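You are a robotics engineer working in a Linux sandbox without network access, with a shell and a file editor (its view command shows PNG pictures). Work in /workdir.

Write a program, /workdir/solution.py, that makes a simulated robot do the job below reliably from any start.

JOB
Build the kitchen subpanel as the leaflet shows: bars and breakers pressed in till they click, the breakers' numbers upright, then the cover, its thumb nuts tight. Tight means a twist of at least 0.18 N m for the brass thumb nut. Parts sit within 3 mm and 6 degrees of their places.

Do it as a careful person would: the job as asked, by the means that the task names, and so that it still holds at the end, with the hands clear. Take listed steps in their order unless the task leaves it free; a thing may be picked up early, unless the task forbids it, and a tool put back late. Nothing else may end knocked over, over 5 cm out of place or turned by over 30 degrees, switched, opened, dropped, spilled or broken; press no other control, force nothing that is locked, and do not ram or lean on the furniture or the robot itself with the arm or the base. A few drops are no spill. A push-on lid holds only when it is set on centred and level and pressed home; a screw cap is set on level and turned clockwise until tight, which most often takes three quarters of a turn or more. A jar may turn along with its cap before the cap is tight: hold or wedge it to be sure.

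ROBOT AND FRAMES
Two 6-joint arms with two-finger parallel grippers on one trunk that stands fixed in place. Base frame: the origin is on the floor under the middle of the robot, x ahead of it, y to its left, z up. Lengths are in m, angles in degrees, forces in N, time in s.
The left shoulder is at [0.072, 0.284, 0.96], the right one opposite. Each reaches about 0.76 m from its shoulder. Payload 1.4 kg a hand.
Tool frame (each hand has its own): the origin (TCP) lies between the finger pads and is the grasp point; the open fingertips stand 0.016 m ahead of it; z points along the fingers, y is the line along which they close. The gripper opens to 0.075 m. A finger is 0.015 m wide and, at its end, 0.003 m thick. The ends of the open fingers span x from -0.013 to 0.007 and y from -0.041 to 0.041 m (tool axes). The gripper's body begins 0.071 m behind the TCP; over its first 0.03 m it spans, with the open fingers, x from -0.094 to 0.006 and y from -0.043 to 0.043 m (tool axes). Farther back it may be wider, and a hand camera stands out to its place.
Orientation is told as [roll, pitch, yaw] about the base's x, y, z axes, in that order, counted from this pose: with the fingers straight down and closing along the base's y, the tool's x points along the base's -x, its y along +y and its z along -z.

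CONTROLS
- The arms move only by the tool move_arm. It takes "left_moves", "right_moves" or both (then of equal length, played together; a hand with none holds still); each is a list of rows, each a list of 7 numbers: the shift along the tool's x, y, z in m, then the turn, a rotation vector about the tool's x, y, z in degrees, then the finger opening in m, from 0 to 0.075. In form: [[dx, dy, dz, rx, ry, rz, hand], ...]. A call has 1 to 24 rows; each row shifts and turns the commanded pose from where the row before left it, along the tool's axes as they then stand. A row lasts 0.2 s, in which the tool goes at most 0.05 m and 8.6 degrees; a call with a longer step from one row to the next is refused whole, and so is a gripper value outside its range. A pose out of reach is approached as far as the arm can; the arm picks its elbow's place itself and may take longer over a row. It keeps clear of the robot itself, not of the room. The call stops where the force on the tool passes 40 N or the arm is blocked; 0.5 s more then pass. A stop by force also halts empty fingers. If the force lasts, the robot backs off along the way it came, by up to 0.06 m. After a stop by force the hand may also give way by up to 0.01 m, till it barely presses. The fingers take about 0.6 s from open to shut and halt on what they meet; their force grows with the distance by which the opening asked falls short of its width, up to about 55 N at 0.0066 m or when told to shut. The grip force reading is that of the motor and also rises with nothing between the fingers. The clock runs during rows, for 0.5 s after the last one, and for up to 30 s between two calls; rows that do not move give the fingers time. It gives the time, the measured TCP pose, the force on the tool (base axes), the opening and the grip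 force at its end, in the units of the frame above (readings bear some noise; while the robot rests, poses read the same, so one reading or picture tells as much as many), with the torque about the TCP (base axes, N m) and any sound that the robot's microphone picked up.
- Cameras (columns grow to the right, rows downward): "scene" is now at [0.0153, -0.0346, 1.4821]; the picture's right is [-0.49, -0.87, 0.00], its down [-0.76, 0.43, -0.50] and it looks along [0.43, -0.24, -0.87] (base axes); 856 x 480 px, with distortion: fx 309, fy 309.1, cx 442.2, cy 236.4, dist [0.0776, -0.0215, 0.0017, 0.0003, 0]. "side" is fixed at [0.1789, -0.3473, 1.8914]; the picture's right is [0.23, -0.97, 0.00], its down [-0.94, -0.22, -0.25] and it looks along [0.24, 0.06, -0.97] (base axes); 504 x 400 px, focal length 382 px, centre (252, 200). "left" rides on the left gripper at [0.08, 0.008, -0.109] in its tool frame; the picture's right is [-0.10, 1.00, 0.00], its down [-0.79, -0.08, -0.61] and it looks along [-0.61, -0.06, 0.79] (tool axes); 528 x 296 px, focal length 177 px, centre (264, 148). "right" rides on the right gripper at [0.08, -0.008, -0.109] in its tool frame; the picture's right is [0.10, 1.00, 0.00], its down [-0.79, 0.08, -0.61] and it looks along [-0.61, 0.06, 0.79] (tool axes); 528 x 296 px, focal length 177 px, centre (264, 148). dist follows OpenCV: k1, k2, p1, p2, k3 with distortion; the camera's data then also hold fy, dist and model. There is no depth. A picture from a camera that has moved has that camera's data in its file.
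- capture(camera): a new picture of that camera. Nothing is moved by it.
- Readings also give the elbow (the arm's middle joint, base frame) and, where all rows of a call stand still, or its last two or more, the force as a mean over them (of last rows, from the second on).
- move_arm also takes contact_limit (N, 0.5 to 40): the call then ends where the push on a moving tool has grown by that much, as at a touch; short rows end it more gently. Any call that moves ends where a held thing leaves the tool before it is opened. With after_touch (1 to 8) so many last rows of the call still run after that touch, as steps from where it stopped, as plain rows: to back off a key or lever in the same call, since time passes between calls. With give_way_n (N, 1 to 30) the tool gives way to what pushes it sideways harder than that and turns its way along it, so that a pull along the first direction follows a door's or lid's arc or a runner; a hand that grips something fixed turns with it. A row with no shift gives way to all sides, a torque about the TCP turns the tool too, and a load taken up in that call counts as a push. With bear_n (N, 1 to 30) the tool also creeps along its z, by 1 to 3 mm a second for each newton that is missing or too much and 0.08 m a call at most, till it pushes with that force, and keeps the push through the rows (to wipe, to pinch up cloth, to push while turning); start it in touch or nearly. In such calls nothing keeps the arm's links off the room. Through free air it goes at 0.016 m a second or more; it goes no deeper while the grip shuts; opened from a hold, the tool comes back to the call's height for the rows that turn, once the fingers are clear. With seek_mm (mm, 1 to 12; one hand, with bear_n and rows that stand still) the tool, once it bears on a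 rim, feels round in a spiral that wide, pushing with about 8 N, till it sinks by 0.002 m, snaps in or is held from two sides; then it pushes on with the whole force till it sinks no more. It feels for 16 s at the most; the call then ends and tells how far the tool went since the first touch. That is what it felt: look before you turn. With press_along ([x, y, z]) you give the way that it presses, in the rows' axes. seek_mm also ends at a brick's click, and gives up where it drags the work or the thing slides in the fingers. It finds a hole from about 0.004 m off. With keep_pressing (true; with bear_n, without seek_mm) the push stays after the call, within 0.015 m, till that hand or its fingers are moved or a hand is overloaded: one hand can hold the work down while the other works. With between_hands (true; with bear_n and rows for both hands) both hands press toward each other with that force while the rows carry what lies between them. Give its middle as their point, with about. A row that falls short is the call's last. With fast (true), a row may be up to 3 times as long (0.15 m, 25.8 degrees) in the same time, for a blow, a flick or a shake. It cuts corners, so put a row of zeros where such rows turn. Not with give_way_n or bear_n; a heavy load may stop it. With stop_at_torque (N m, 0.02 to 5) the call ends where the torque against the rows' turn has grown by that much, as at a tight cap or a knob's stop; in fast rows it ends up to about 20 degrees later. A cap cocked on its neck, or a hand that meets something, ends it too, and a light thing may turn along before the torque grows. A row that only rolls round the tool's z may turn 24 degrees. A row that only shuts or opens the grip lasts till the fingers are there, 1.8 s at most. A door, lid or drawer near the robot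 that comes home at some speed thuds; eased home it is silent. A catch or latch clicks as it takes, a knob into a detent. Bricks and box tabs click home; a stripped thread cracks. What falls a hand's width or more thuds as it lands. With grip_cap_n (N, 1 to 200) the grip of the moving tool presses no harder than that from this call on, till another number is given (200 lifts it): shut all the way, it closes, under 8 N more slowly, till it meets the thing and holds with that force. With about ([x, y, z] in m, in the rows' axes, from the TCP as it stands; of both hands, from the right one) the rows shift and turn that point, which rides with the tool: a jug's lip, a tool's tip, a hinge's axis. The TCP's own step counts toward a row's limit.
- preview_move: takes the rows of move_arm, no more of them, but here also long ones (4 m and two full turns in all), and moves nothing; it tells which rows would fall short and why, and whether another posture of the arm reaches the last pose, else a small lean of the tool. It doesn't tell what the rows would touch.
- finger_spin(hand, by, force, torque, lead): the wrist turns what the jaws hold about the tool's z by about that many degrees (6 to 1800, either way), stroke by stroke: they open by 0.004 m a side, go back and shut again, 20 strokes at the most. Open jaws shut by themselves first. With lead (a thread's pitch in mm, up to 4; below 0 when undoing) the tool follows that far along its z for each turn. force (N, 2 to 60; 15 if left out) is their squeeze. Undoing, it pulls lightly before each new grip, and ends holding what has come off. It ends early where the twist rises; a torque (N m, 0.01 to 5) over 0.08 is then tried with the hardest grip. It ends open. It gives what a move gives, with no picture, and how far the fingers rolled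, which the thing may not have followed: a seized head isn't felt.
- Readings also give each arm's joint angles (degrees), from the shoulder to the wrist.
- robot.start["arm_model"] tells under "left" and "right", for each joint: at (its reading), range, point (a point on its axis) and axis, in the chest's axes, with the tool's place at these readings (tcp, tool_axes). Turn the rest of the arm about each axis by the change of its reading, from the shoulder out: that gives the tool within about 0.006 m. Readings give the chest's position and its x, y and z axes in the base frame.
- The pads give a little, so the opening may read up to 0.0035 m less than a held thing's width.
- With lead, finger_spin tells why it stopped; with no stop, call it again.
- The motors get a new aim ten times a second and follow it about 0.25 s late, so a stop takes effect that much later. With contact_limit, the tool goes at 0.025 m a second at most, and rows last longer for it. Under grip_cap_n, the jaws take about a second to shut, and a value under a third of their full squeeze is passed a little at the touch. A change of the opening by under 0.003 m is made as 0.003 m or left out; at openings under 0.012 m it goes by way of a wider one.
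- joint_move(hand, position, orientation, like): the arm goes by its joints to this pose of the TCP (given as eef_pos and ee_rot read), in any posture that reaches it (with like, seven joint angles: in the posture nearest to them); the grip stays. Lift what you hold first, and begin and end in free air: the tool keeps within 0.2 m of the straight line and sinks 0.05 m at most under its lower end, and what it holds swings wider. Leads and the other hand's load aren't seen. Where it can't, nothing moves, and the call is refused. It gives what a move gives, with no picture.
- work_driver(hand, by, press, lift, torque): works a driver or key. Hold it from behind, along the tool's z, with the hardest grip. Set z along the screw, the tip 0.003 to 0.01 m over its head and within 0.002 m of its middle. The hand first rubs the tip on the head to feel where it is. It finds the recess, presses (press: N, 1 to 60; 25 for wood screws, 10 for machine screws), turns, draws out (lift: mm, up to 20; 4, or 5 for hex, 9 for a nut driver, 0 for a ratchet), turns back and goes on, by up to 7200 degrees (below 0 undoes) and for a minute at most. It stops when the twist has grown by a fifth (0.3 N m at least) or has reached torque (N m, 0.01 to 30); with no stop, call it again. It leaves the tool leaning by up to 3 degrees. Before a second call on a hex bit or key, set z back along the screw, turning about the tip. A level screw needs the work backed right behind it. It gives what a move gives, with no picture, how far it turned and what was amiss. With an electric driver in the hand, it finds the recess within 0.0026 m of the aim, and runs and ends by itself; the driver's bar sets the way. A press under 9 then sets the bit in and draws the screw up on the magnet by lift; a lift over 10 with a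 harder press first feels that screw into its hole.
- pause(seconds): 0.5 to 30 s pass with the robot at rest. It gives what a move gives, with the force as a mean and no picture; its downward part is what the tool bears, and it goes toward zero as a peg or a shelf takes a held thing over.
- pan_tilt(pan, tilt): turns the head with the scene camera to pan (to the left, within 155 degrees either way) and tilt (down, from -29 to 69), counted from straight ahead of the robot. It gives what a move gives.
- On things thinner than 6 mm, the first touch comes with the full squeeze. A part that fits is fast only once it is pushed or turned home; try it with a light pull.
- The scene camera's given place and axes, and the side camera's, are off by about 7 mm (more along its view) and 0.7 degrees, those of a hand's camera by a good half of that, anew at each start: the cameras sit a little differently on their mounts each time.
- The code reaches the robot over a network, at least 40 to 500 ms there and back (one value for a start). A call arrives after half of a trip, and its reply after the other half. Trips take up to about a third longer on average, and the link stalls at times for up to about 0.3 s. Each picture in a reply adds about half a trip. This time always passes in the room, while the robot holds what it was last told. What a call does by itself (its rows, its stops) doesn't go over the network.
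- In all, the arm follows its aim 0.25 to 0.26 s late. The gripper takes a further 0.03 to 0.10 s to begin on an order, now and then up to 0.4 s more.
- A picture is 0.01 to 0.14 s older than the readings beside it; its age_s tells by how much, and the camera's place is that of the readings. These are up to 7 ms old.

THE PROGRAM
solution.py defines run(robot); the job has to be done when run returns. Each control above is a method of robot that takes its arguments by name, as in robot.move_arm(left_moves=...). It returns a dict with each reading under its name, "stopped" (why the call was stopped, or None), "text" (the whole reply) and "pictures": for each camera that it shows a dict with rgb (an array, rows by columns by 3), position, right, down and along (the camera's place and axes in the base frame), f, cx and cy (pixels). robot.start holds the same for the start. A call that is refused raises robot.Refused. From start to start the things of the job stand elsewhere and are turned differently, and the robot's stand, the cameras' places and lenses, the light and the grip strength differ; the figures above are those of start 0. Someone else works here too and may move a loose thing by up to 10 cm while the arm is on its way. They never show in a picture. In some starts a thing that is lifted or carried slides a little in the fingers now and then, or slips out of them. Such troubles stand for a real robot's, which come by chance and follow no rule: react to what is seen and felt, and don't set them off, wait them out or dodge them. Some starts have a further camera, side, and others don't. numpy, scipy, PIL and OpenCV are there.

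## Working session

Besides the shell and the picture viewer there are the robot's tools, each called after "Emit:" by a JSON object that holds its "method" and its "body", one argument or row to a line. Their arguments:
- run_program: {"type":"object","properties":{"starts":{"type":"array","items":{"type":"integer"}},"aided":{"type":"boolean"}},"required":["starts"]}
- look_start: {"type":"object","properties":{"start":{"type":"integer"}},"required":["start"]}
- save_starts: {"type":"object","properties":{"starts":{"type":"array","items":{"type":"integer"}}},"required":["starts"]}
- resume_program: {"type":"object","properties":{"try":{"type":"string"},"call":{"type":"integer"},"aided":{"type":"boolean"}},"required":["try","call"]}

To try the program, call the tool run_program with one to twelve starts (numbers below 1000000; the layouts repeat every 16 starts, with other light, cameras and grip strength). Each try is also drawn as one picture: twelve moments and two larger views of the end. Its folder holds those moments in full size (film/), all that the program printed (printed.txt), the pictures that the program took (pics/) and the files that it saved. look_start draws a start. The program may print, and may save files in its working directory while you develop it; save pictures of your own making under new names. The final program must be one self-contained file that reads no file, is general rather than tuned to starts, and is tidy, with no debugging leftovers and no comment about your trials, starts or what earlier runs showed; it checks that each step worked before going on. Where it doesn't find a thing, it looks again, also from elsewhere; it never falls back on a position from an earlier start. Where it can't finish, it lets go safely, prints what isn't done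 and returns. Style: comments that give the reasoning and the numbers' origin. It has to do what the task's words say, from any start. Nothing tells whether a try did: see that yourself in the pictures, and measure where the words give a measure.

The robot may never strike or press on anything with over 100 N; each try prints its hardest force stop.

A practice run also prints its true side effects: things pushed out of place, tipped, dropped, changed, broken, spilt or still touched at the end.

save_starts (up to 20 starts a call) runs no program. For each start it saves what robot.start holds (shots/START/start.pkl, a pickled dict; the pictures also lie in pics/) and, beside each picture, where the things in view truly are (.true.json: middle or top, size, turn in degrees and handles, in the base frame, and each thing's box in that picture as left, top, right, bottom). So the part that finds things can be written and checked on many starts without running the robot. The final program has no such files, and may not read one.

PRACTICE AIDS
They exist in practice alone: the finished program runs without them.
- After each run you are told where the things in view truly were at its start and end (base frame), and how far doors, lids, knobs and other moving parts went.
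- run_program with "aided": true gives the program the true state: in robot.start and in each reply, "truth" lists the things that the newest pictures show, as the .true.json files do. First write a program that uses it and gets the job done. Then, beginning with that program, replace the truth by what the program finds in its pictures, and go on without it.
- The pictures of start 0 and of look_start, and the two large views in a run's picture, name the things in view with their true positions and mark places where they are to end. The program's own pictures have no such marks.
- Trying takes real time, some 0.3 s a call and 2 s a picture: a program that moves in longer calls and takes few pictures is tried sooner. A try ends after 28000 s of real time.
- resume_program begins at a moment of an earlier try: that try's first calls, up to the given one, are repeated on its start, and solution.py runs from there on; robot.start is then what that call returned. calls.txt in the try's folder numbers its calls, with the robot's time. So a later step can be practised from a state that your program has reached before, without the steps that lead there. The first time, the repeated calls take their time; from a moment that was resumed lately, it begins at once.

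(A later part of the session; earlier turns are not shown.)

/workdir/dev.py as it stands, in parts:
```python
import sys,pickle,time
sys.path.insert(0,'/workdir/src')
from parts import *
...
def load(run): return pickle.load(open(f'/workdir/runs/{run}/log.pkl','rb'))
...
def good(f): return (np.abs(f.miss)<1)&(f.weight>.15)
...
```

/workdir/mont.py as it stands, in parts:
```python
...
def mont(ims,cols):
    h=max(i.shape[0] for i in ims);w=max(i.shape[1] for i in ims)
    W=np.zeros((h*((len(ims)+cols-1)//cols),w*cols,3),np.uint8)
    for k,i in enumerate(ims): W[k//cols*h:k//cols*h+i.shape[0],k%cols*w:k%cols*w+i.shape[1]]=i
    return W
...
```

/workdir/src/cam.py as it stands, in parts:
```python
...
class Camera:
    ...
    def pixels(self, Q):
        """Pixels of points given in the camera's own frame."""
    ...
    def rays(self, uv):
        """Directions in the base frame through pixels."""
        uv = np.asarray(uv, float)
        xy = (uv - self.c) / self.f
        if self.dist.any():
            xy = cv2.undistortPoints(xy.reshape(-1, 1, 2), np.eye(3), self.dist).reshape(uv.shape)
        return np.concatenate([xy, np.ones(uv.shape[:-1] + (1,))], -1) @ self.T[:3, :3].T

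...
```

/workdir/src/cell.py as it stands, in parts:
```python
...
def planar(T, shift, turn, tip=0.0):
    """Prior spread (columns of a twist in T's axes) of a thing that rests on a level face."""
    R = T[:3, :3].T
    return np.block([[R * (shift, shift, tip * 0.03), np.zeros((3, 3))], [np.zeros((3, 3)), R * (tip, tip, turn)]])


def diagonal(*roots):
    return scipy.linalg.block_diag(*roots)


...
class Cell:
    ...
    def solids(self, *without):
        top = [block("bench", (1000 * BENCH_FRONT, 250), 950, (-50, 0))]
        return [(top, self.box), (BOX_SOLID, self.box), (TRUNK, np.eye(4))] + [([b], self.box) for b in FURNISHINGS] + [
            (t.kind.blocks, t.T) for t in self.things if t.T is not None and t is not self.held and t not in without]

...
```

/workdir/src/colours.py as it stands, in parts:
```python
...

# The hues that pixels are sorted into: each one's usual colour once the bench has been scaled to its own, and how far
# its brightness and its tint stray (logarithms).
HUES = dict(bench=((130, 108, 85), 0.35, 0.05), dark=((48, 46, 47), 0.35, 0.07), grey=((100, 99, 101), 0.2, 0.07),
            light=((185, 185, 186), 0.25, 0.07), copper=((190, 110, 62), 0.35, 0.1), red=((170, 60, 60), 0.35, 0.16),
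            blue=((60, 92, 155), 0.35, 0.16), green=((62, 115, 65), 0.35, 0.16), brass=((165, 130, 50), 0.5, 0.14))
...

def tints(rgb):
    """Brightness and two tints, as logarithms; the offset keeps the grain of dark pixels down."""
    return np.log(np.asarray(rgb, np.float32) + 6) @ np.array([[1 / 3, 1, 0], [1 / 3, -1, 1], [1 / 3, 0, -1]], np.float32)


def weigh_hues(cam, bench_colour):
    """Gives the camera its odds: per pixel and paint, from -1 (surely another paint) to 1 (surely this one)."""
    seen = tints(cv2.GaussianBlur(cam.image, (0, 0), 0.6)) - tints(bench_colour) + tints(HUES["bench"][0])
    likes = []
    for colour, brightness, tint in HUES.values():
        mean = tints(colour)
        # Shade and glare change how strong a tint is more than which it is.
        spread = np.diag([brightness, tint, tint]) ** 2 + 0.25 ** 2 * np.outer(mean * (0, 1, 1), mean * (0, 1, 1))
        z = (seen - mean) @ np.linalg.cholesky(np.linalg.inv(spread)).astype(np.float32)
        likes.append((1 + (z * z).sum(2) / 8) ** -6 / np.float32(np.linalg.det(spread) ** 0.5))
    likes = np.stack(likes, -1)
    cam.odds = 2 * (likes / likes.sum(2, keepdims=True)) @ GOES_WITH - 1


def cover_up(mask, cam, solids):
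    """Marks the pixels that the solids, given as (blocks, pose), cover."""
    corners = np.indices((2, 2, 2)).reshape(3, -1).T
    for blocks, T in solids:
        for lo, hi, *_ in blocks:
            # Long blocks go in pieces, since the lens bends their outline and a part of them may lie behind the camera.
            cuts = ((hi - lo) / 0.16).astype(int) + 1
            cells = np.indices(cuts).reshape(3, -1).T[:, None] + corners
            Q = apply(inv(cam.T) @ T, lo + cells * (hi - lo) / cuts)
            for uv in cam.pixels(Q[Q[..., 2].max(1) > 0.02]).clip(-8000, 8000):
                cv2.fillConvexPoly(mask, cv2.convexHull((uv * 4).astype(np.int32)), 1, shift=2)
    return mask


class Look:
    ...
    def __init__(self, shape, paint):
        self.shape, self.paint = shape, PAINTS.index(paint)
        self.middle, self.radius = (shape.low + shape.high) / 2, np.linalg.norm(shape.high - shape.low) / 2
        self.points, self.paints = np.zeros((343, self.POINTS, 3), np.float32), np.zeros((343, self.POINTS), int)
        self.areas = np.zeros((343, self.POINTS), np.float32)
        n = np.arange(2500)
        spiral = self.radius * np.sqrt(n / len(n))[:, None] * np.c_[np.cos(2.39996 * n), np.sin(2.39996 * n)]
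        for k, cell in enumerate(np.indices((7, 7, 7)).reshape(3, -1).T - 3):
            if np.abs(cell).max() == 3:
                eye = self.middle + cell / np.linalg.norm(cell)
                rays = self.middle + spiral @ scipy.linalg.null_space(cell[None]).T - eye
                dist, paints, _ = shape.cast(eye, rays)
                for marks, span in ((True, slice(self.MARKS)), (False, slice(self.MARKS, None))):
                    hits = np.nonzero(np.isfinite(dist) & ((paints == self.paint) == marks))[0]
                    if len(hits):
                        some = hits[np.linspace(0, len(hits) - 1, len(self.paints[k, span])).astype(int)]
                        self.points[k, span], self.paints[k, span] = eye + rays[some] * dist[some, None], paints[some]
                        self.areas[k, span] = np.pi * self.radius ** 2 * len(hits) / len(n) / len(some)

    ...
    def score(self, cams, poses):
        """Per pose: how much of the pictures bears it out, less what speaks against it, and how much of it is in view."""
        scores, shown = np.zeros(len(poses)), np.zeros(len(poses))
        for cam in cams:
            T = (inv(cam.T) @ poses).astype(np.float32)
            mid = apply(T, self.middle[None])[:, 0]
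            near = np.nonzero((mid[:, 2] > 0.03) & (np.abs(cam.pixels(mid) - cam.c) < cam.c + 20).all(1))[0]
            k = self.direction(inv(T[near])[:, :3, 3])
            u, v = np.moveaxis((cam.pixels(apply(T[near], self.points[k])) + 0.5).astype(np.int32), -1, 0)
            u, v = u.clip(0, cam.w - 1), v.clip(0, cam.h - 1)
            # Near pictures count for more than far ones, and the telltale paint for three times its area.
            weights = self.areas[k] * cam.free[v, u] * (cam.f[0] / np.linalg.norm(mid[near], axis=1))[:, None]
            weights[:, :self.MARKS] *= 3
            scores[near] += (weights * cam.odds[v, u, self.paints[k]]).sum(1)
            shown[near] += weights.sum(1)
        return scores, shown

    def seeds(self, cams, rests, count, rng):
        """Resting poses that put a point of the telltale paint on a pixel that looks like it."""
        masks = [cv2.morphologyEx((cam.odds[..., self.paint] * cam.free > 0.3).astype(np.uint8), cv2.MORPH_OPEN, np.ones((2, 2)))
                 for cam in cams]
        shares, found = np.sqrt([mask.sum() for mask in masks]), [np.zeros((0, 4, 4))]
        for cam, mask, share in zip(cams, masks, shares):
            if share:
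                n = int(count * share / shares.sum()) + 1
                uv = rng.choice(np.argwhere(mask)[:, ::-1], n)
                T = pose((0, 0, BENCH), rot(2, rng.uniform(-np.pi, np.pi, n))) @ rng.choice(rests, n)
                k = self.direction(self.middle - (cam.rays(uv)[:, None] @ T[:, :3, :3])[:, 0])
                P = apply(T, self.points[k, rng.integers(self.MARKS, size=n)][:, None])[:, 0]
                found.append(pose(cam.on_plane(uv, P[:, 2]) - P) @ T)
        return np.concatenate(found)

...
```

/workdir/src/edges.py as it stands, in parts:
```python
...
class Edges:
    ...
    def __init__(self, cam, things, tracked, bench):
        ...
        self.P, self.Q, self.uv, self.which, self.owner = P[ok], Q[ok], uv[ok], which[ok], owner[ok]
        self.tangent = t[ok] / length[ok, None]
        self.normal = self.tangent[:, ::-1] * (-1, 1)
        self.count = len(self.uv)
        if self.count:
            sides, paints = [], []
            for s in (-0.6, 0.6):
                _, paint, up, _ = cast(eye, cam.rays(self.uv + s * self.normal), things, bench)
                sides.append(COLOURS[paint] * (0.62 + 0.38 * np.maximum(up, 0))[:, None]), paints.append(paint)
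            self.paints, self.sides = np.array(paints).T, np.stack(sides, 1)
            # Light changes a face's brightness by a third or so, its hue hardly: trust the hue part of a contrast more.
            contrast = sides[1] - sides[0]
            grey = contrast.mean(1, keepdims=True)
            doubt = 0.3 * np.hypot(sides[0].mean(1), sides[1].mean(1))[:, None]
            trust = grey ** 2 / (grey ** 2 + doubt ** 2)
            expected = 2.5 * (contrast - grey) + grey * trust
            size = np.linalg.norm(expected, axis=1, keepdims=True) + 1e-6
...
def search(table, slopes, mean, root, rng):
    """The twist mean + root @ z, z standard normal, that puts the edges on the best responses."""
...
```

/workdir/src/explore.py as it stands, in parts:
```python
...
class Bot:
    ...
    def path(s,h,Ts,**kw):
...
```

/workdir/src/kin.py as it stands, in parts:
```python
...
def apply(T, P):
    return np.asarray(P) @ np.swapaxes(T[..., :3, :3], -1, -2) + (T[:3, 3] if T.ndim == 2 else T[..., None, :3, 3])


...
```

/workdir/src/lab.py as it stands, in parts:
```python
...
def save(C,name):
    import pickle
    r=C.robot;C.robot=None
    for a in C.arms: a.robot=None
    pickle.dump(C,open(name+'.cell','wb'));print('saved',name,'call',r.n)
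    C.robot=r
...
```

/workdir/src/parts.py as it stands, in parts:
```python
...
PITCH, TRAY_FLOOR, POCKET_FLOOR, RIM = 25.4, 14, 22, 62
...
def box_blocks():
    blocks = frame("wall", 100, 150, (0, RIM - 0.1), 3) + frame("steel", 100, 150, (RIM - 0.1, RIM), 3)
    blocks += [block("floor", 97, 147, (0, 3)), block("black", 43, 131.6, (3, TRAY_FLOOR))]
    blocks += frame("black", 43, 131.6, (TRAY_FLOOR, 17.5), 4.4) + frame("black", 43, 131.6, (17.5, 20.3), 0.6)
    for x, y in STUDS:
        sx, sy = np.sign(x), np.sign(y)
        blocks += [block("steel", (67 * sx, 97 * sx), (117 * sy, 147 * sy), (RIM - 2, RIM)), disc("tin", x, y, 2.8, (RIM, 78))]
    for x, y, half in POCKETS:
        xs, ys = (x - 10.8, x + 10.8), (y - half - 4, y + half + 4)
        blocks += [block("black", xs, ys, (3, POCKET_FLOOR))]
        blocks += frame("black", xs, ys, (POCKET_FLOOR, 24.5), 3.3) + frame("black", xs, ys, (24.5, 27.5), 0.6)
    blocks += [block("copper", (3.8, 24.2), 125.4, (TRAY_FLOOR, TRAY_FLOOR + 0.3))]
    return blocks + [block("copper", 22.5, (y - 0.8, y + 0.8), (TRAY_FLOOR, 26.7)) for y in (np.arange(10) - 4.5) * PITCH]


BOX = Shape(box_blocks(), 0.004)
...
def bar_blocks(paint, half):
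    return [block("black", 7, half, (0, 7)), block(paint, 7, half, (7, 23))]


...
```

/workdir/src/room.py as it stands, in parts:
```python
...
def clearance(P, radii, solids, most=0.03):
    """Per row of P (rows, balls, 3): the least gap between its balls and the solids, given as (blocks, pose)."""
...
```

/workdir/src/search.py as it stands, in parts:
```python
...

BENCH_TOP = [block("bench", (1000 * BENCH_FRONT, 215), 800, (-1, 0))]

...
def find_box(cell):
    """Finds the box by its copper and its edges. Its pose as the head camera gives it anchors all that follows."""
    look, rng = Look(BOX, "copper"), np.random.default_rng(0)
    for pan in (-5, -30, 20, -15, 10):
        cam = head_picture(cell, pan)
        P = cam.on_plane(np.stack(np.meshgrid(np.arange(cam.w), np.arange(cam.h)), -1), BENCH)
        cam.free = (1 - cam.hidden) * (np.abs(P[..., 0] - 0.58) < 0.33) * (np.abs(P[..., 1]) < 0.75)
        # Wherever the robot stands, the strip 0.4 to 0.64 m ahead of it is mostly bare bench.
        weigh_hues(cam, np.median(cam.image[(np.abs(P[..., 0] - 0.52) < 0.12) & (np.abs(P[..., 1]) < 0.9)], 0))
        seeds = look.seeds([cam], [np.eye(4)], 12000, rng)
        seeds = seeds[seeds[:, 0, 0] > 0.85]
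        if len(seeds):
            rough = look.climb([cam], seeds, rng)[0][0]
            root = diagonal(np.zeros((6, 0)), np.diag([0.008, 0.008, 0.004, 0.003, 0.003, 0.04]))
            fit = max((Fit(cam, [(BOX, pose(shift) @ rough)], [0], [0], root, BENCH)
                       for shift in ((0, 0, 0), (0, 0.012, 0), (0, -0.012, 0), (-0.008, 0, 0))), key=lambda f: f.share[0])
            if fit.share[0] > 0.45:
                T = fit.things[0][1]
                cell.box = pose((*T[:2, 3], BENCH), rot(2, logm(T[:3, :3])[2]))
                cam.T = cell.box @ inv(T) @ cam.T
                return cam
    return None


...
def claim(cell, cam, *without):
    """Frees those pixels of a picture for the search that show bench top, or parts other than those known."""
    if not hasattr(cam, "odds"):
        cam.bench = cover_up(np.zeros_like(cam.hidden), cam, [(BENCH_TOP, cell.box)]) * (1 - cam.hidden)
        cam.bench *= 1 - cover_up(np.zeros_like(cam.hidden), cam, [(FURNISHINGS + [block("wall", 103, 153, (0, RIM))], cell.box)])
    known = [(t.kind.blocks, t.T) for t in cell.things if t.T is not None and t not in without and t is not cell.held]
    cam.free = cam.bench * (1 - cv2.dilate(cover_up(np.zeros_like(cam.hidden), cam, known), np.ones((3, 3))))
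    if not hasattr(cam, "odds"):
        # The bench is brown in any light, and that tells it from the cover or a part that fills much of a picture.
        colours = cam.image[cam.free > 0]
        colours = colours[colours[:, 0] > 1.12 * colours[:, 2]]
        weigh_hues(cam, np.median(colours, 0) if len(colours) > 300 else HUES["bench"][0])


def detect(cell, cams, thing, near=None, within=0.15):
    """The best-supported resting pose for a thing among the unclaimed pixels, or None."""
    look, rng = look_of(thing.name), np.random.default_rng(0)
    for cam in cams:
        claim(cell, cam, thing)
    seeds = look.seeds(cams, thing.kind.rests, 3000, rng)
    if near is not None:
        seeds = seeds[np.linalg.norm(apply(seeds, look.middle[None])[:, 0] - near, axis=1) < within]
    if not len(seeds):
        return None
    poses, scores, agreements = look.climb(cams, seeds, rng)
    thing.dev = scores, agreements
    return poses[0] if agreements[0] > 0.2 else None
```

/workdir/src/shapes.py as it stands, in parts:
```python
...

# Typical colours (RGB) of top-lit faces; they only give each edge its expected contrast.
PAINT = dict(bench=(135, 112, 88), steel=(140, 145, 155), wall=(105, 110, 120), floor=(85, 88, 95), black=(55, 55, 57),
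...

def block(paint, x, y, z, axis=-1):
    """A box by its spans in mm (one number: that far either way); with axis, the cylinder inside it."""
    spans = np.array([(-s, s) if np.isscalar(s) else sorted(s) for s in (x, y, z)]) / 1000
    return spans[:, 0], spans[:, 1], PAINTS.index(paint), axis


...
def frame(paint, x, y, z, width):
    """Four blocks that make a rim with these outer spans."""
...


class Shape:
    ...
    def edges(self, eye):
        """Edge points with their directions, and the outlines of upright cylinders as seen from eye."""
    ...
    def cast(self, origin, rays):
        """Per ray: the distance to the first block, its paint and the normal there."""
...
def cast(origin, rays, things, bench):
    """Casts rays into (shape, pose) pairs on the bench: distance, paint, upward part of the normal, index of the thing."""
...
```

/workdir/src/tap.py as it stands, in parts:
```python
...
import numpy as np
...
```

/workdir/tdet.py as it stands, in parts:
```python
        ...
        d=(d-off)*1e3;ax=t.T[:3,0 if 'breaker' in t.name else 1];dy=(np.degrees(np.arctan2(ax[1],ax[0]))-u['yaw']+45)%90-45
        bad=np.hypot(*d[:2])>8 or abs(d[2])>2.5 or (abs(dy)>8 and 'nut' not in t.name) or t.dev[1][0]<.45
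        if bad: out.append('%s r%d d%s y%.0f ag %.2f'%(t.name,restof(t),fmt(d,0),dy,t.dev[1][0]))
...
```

View /workdir/v/a.png

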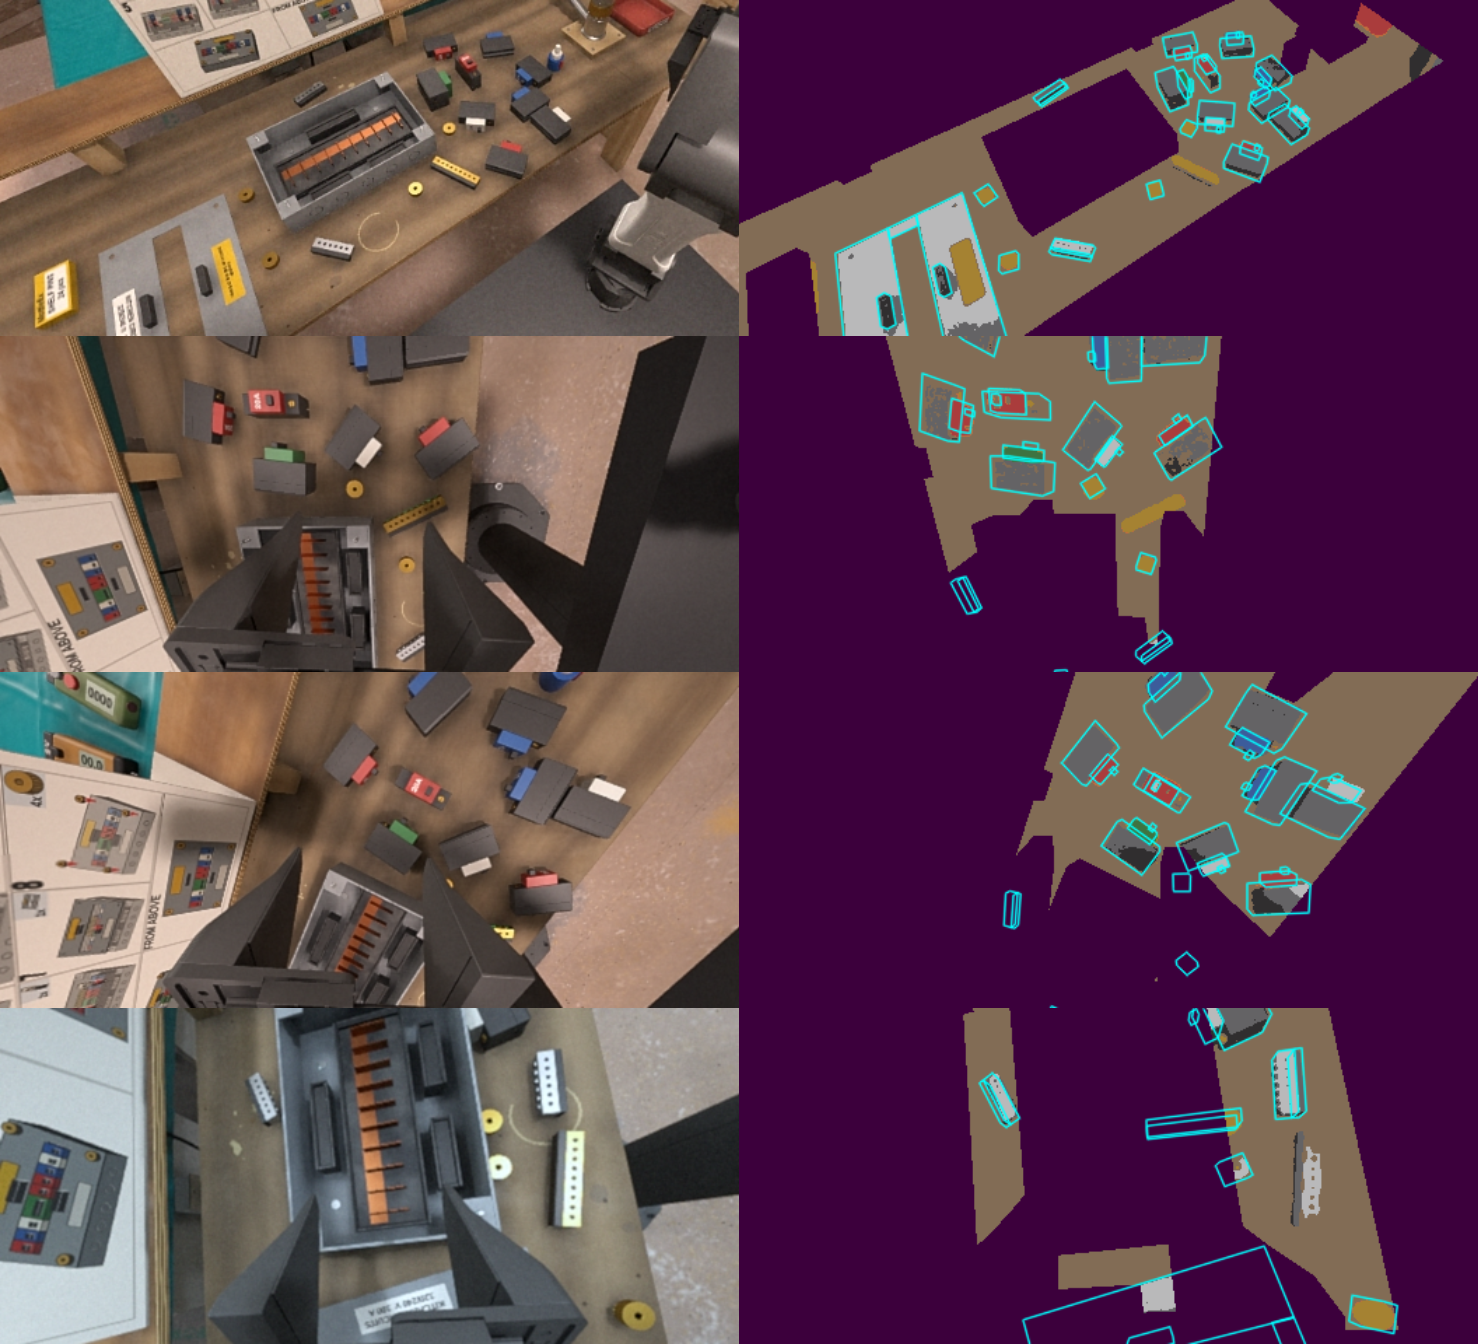

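```bash
cd /workdir && python - <<'EOF'
s=open('src/search.py').read()
a=s.index("        # The bench is brown in any light");b=s.index('def detect')
s=s[:a]+'''        weigh_hues(cam, bench_colour(cam.image[cam.free > 0]))


'''+s[b:]
s=s.replace("np.median(cam.image[(np.abs(P[..., 0] - 0.52) < 0.12) & (np.abs(P[..., 1]) < 0.9)], 0)","bench_colour(cam.image[(np.abs(P[..., 0] - 0.52) < 0.12) & (np.abs(P[..., 1]) < 0.9)])")
s=s.replace('(1000 * BENCH_FRONT, 215), 800,','(1000 * BENCH_FRONT, 215), (-660, 600),')
open('src/search.py','w').write(s)
s=open('src/colours.py').read()
s=s.replace('def weigh_hues','''def bench_colour(pixels):
    """The bench's colour among pixels of it and of parts: in any light it is the warmest that covers much."""
    if len(pixels) < 300:
        return HUES["bench"][0]
    warmth = tints(pixels) @ (0, 1, 1)
    return np.median(pixels[np.abs(warmth - np.percentile(warmth, 75, method="lower")) < 0.13], 0)


def weigh_hues''').replace('def weigh_hues(cam, bench_colour)','def weigh_hues(cam, bench)').replace('tints(bench_colour) +','tints(bench) +')
open('src/colours.py','w').write(s)
EOF
cat > t1.py <<'EOF'
import sys,time,os;os.environ['OPENBLAS_NUM_THREADS']='1';sys.path[:0]=['/workdir/src']
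import dev,pickle
from lab import *
cv2.setNumThreads(1);rng=np.random.default_rng(0);out=[]
for s in map(int,sys.argv[2:]):
    C=pickle.load(open(f'data/{s}.det','rb'));ok=[]
    ds=[]
    for t in C.things:
        if t.T is None: continue
        m=apply(t.T,t.kind.middle);u=min([u for u in C.truth if t.name in u['name']],key=lambda u:np.hypot(*(m-u['centre'])[:2]));ds.append((t,m-u['centre']))
    off=np.median([d for t,d in ds],0);off[2]=0
    C.things=[t for t,d in ds if np.hypot(*(d-off)[:2])<.007 and abs(d[2])<.0025]
    for ci,c in enumerate(C.cams):
        c.image=c.rgb.astype(np.float32);claim(C,c);
        if c.free.sum()<3000: continue
        col=bench_colour(c.image[c.free>0]);tn=tints(cv2.GaussianBlur(c.image,(0,0),.6))-tints(col)+tints(HUES['bench'][0])
        sh=[(BOX,C.box)]+[(t.shape,t.T) for t in C.things];good=[]
        for k in range(len(sh)):
            f=Fit(c,sh,[k],[k],diagonal(np.zeros((6,0)),planar(sh[k][1],.002,.03)),BENCH)
            if f.count>15 and f.share[k]>.45: sh[k]=f.things[k];good.append(k)
        vu=np.argwhere((cover_up(np.zeros_like(c.hidden),c,[(BENCH_TOP,C.box)])*(1-c.hidden)*(1-cover_up(np.zeros_like(c.hidden),c,[(FURNISHINGS,C.box)])))>0)
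        d,p,u,w=cast(c.T[:3,3],c.rays(vu[:,::-1]),sh,BENCH)
        lab=np.full(c.hidden.shape,-1,np.float32);lab[tuple(vu.T)]=np.where(np.isin(w,good+[-1]),p*2+(u>.5),-1)
        inner=(cv2.erode(lab,np.ones((3,3)))==cv2.dilate(lab,np.ones((3,3))))&(lab>=0)
        for v in np.unique(lab[inner]):
            X=tn[inner&(lab==v)];R=c.rgb[inner&(lab==v)];i=rng.permutation(len(X))[:int(min(len(X),4*len(X)**.5))];out.append(np.c_[np.full(len(i),v),np.full(len(i),s),np.full(len(i),ci),X[i],R[i]])
        for k in('image','odds','free','bench'): c.__dict__.pop(k,None)
np.save(sys.argv[1],np.concatenate(out))
EOF
(python t1.py h1.npy 1 2 3 4 5 6 7 & python t1.py h2.npy 0 10 8 9 11 12 13 14; wait)
cat > t2.py <<'EOF'
import sys;sys.path[:0]=['/workdir/src']
import dev
from colours import *
D=np.r_[np.load('h1.npy'),np.load('h2.npy')];ims=[]
for v in np.unique(D[:,0]):
    X=D[D[:,0]==v][:,3:6]
    if len(X)<300: continue
    row=[]
    for i,j,ri,rj in((1,2,(-.9,1.4),(-.9,1.4)),(0,2,(2.8,6),(-.9,1.4))):
        H=np.histogram2d(X[:,j],X[:,i],115,[rj,ri])[0][::-1];H=(255*(H/H.max())**.35).astype('uint8');H=cv2.applyColorMap(H,cv2.COLORMAP_HOT)
        b=tints(HUES['bench'][0]);cv2.circle(H,(int((b[i]-ri[0])/(ri[1]-ri[0])*115),int(115-(b[j]-rj[0])/(rj[1]-rj[0])*115)),2,(255,255,0),1);H[:,-1]=128;H[-1]=128;row.append(cv2.resize(H,None,fx=1.6,fy=1.6))
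    im=np.concatenate(row,1);name=PAINTS[int(v)//2]+(' top' if v%2 else ' side');cv2.putText(im,name,(3,12),0,.45,(0,255,0));ims.append(im)
    print(name,len(X),np.percentile(X,[10,50,90],0).T.round(2).tolist())
cv2.imwrite('v/a.png',dev.mont(ims,4))
EOF
python t2.py
```

```text
bench top 147137 [[4.41, 4.72, 4.93], [0.15, 0.17, 0.19], [0.19, 0.23, 0.25]]
steel top 42693 [[4.87, 5.11, 5.28], [-0.0, 0.01, 0.02], [-0.01, 0.0, 0.02]]
wall side 45359 [[3.9, 4.44, 4.75], [-0.01, 0.01, 0.04], [-0.02, 0.01, 0.05]]
floor top 35508 [[3.71, 4.57, 4.94], [-0.01, 0.01, 0.03], [-0.02, -0.0, 0.02]]
black side 12855 [[3.04, 3.52, 3.98], [-0.01, 0.04, 0.1], [-0.04, 0.01, 0.06]]
black top 41978 [[4.1, 4.44, 4.73], [0.02, 0.04, 0.08], [-0.0, 0.02, 0.04]]
copper side 4666 [[3.12, 3.46, 3.88], [0.47, 0.75, 1.01], [0.28, 0.59, 0.98]]
copper top 17816 [[4.32, 4.81, 5.23], [0.34, 0.5, 0.58], [0.35, 0.44, 0.5]]
body side 19086 [[3.32, 3.69, 4.06], [0.04, 0.11, 0.18], [0.02, 0.1, 0.2]]
body top 35929 [[4.27, 4.53, 4.74], [0.02, 0.04, 0.06], [0.0, 0.02, 0.04]]
red side 3579 [[3.41, 3.83, 4.28], [0.46, 0.93, 1.13], [0.08, 0.17, 0.27]]
red top 7093 [[4.43, 4.73, 5.02], [0.5, 0.81, 0.97], [0.04, 0.07, 0.11]]
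blue side 3163 [[3.6, 3.99, 4.37], [-0.36, -0.21, -0.0], [-0.45, -0.36, -0.12]]
blue top 6019 [[4.55, 4.86, 5.05], [-0.38, -0.29, -0.16], [-0.43, -0.37, -0.28]]
green side 2317 [[3.42, 3.9, 4.22], [-0.53, -0.39, -0.13], [0.33, 0.46, 0.54]]
green top 3743 [[4.65, 4.83, 5.03], [-0.5, -0.38, -0.25], [0.26, 0.36, 0.45]]
white side 2249 [[4.08, 4.58, 4.88], [0.05, 0.07, 0.1], [0.06, 0.09, 0.13]]
white top 12816 [[5.07, 5.39, 5.58], [-0.01, 0.03, 0.04], [-0.0, 0.03, 0.06]]
brass side 3239 [[3.59, 3.9, 4.28], [0.21, 0.34, 0.41], [0.41, 0.76, 1.14]]
brass top 10743 [[4.49, 4.91, 5.39], [-0.0, 0.22, 0.27], [0.44, 0.67, 0.79]]
tin side 2832 [[4.14, 4.79, 5.43], [-0.0, 0.04, 0.14], [-0.0, 0.04, 0.15]]
tin top 7959 [[4.95, 5.3, 5.56], [-0.01, 0.02, 0.04], [-0.0, 0.01, 0.04]]
yellow top 6612 [[4.64, 4.95, 5.13], [0.16, 0.21, 0.24], [0.83, 1.08, 1.28]]
```

View /workdir/v/a.png

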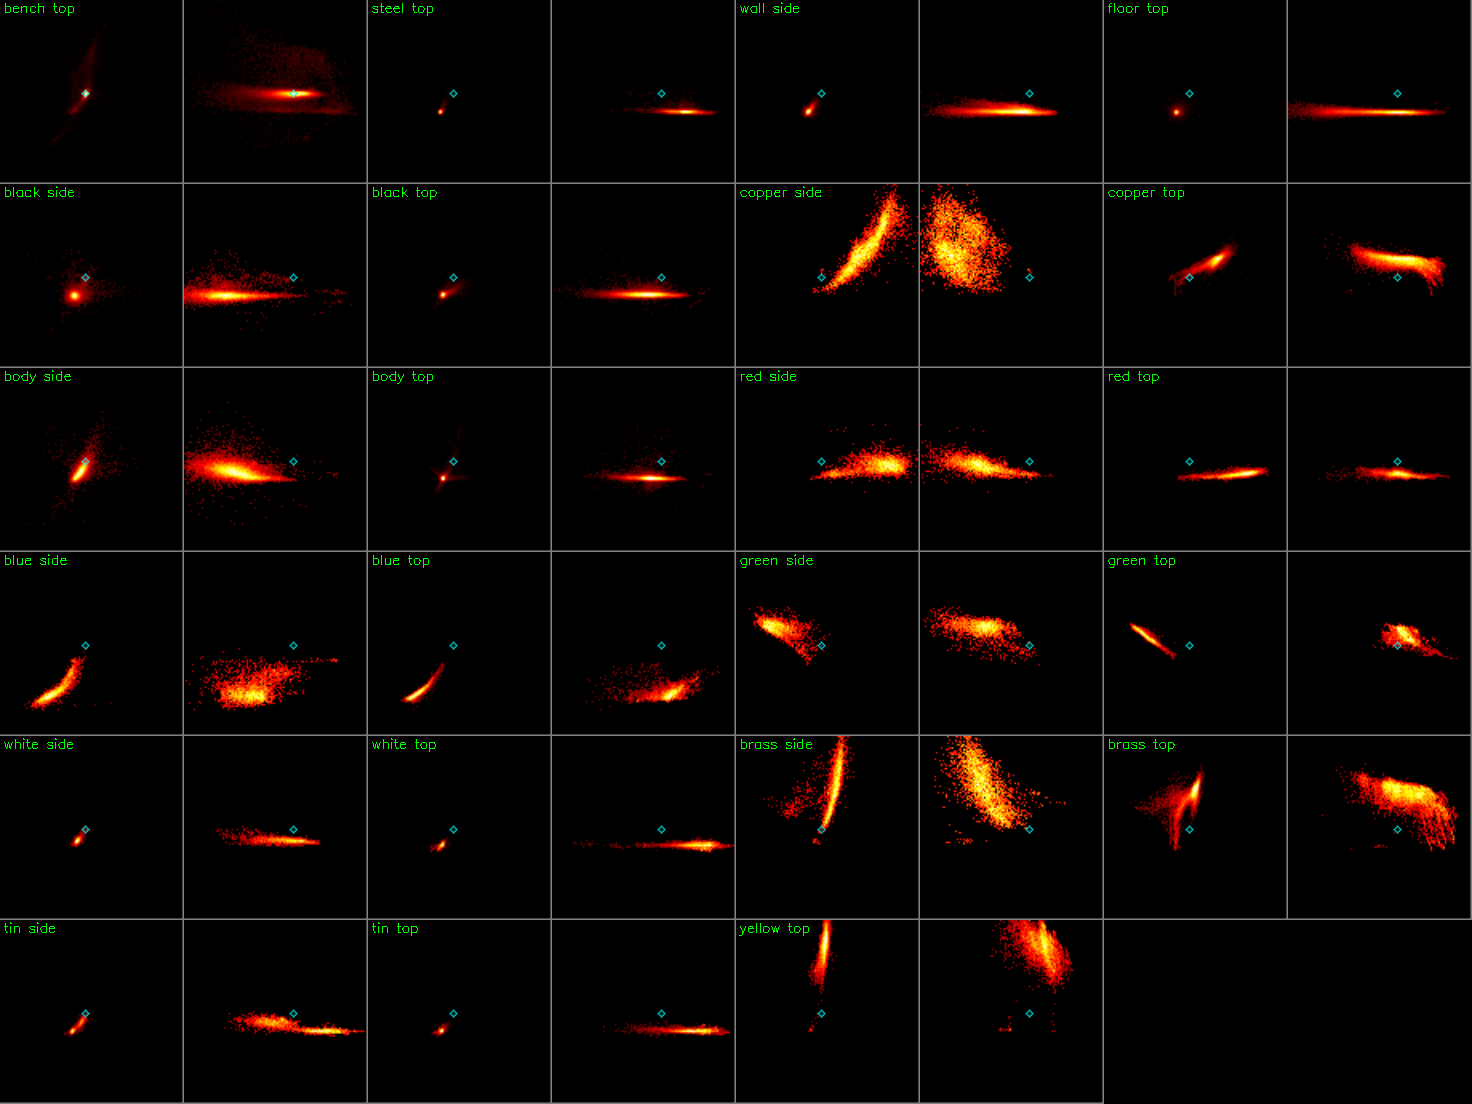

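```bash
cd /workdir && python - <<'EOF'
import numpy as np
D=np.r_[np.load('h1.npy'),np.load('h2.npy')]
import sys;sys.path[:0]=['/workdir/src']
from colours import *
M=np.linalg.inv(np.array([[1 / 3, 1, 0], [1 / 3, -1, 1], [1 / 3, 0, -1]]))
for k,p in enumerate(PAINTS):
    print(p,[tuple((np.exp(np.median(D[D[:,0]==2*k+u][:,3:6],0)@M)-6).round().astype(int).tolist()) for u in(1,0) if (D[:,0]==2*k+u).sum()>100],end='; ')
s=open('src/shapes.py').read()
a=s.index('# Typical colours');b=s.index('def block')
s=s[:a]+'''# Each paint's colour (RGB) on a top face and on a side face: medians over many pictures, scaled to one bench colour.
PAINT = dict(bench=((128, 107, 84), (70, 58, 45)), steel=((161, 159, 159), (82, 80, 79)), floor=((91, 90, 90), (45, 45, 45)),
             black=((82, 78, 77), (32, 29, 28)), body=((90, 86, 84), (38, 34, 30)), hole=((50, 45, 38), (25, 22, 20)),
             red=((192, 82, 76), (84, 30, 24)), blue=((88, 120, 176), (36, 46, 68)), green=((104, 154, 106), (38, 59, 35)),
             white=((220, 213, 207), (99, 92, 84)), tin=((198, 194, 192), (105, 96, 87)), brass=((190, 151, 74), (74, 51, 21)),
             copper=((193, 115, 72), (58, 24, 11)), yellow=((227, 183, 58), (100, 80, 25)))
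PAINTS = list(PAINT)
COLOURS = np.array(list(PAINT.values()), float)


def lit(paint, up):
    """The colour of a paint on faces whose normals point upward by so much."""
    return COLOURS[paint, 1] + (COLOURS[paint, 0] - COLOURS[paint, 1]) * np.maximum(up, 0)[:, None]


'''+s[b:]
open('src/shapes.py','w').write(s)
s=open('src/edges.py').read()
s=s.replace('COLOURS[paint] * (0.62 + 0.38 * np.maximum(up, 0))[:, None]','lit(paint, up)')
open('src/edges.py','w').write(s)
s=open('src/parts.py').read()
s=s.replace('frame("wall", 100, 150, (0, RIM - 0.1), 3) + frame("steel", 100, 150, (RIM - 0.1, RIM), 3)','frame("steel", 100, 150, (0, RIM), 3)')
s=s.replace('''    return [block("black", 7, half, (0, 7)), block(paint, 7, half, (7, 23))]''','''    return [block("black", 7, half, (0, 7)), block(paint, 7, half, (7, 23))]''')
open('src/parts.py','w').write(s)
for f in('room','search'):
    s=open(f'src/{f}.py').read();open(f'src/{f}.py','w').write(s.replace('"wall"','"steel"'))
s=open('src/colours.py').read()
a=s.index('# The hues that');b=s.index('def tints')
s=s[:a]+s[b:]
s=s.replace('HUES["bench"][0]','COLOURS[0, 0]')
a=s.index('def weigh_hues');b=s.index('def cover_up')
s=s[:a]+'''def weigh_colours(cam, bench):
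    """Gives the camera its odds: per pixel, for each paint on top and on a side, from -1 (surely not) to 1 (just so)."""
    seen = tints(cv2.GaussianBlur(cam.image, (0, 0), 0.6)) - tints(bench) + tints(COLOURS[0, 0])

    def likeness(colour, brightness, grain, fading):
        # Shade and glare change the brightness and how strong a tint is, but hardly which it is.
        mean = tints(colour)
        tint = mean * (0, 1, 1)
        spread = np.diag([brightness] + [grain + 0.05 * np.linalg.norm(tint)] * 2) ** 2 + fading ** 2 * np.outer(tint, tint)
        z = (seen - mean) @ np.linalg.cholesky(np.linalg.inv(spread)).astype(np.float32)
        q = 1 / (1 + np.einsum("...k,...k", z, z) / 5)
        return (q * q) * (q * q) / np.float32(np.linalg.det(spread) ** 0.5)

    likes = np.stack([likeness(*args) for top, side in COLOURS for args in ((top, 0.25, 0.025, 0.2), (side, 0.35, 0.05, 0.25))], -1)
    likes[..., 0] = likeness(COLOURS[0, 0], 0.3, 0.015, 0.08)
    # Brass that mirrors a lamp is too bright for the camera, and pales.
    likes[..., 2 * PAINTS.index("brass")] += likeness((260, 255, 175), 0.2, 0.05, 0.4)
    usual = 0.4 * likes[..., :1] + 0.6 * likes.mean(2, keepdims=True)
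    cam.odds = (likes - usual) / (likes + usual)


'''+s[b:]
s=s.replace("        self.areas = np.zeros((343, self.POINTS), np.float32)","        self.areas, self.normals = np.zeros((343, self.POINTS), np.float32), np.zeros_like(self.points)")
s=s.replace("dist, paints, _ = shape.cast","dist, paints, normals = shape.cast")
s=s.replace("                        self.areas[k, span] =","                        self.normals[k, span] = normals[some]\n                        self.areas[k, span] =")
s=s.replace("            scores[near] += (weights * cam.odds[v, u, self.paints[k]]).sum(1)","            side = (self.normals[k] @ poses[near, 2, :3, None].astype(np.float32))[..., 0] < 0.5\n            scores[near] += (weights * cam.odds[v, u, 2 * self.paints[k] + side]).sum(1)")
s=s.replace("(cam.odds[..., self.paint] * cam.free > 0.3)","(cam.odds[..., 2 * self.paint] * cam.free > 0.4)")
open('src/colours.py','w').write(s)
s=open('src/search.py').read()
s=s.replace('weigh_hues','weigh_colours')
s=s.replace('''    if not len(seeds):
        return None
    poses''','''    # No thing stands inside another: its core, 8 mm in from each face, has to be clear of them all.
    core = look.middle + np.maximum(thing.kind.size / 2 - 0.008, 0) * (np.indices((3, 3, 3)).reshape(3, -1).T - 1)
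    seeds = seeds[clearance(apply(seeds, core), np.zeros(len(core)), cell.solids(thing)[1:]) > 0]
    if not len(seeds):
        return None
    poses''')
s=s.replace("known = [(t.kind.blocks, t.T) for t","known = [([(lo - 0.002, hi + 0.002) for lo, hi, *_ in t.kind.blocks], t.T) for t")
s=s.replace("cv2.dilate(cover_up(np.zeros_like(cam.hidden), cam, known), np.ones((3, 3)))","cover_up(np.zeros_like(cam.hidden), cam, known)")
open('src/search.py','w').write(s)
EOF
sed -i 's/or t.dev\[1\]\[0\]<.45/or t.dev[1][0]<.35/' tdet.py
(python tdet.py 0 1 2 3 4 5 6 > o1 2>&1 & python tdet.py 7 8 9 10 11 12 13 14 > o2 2>&1; wait); cat o1 o2
```

```text
bench [(130, 108, 85)]; steel [(161, 160, 159)]; wall [(79, 78, 78)]; floor [(91, 90, 90)]; black [(82, 78, 77), (29, 27, 27)]; copper [(192, 114, 71), (58, 24, 11)]; body [(90, 86, 84), (39, 34, 30)]; red [(193, 82, 76), (85, 30, 24)]; blue [(88, 119, 175), (36, 45, 67)]; green [(104, 154, 106), (38, 60, 36)]; white [(220, 214, 207), (99, 92, 84)]; brass [(191, 152, 75), (74, 51, 21)]; tin [(198, 194, 191), (118, 114, 109)]; yellow [(227, 183, 58)]; hole [(24, 11, 2)]; 0 3.9s minag 0.35 ['white breaker r1 d[-255 337 0] y-19 ag 0.35', 'neutral bar r0 d[29 -43 -1] y-34 ag 0.44', 'thumb nut r0 d[-73 -312 -0] y-11 ag 0.83']
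1 6.0s minag 0.51 ['red breaker r1 d[0 -1 0] y-16 ag 0.69', 'thumb nut r0 d[25 -76 -0] y-33 ag 0.62']
2 6.0s minag 0.48 ['thumb nut r0 d[1 -52 -0] y13 ag 0.77']
3 5.9s minag 0.32 ['neutral bar r4 d[13 -10 28] y36 ag 0.32', 'thumb nut r0 d[81 -127 -0] y-8 ag 0.75']
4 6.0s minag 0.49 ['thumb nut r0 d[44 -162 -0] y-42 ag 0.83']
5 6.0s minag 0.41 ['thumb nut r0 d[-29 -48 -0] y29 ag 0.70']
6 5.6s minag 0.46 ['thumb nut r0 d[-5 -65 -0] y-13 ag 0.67']
7 6.9s minag 0.58 ['thumb nut r0 d[5 52 -0] y-5 ag 0.80']
8 5.8s minag 0.61 ['thumb nut r0 d[-0 54 -0] y-17 ag 0.71']
9 5.8s minag 0.42 ['thumb nut r0 d[84 -95 -0] y12 ag 0.82', 'thumb nut MISSING']
10 2.6s minag 0.38 ['thumb nut r0 d[37 -87 -0] y5 ag 0.81']
11 5.5s minag 0.51 ['thumb nut r0 d[-67 10 -0] y36 ag 0.54']
12 5.7s minag 0.44 ['thumb nut r0 d[48 24 -0] y21 ag 0.64']
13 4.8s minag 0.41 ['thumb nut r0 d[-46 -136 -0] y-36 ag 0.78']
14 4.4s minag 0.34 ['neutral bar r0 d[0 -0 4] y1 ag 0.37', 'thumb nut r0 d[142 30 -0] y25 ag 0.83', 'thumb nut r0 d[0 0 -0] y4 ag 0.34']
```

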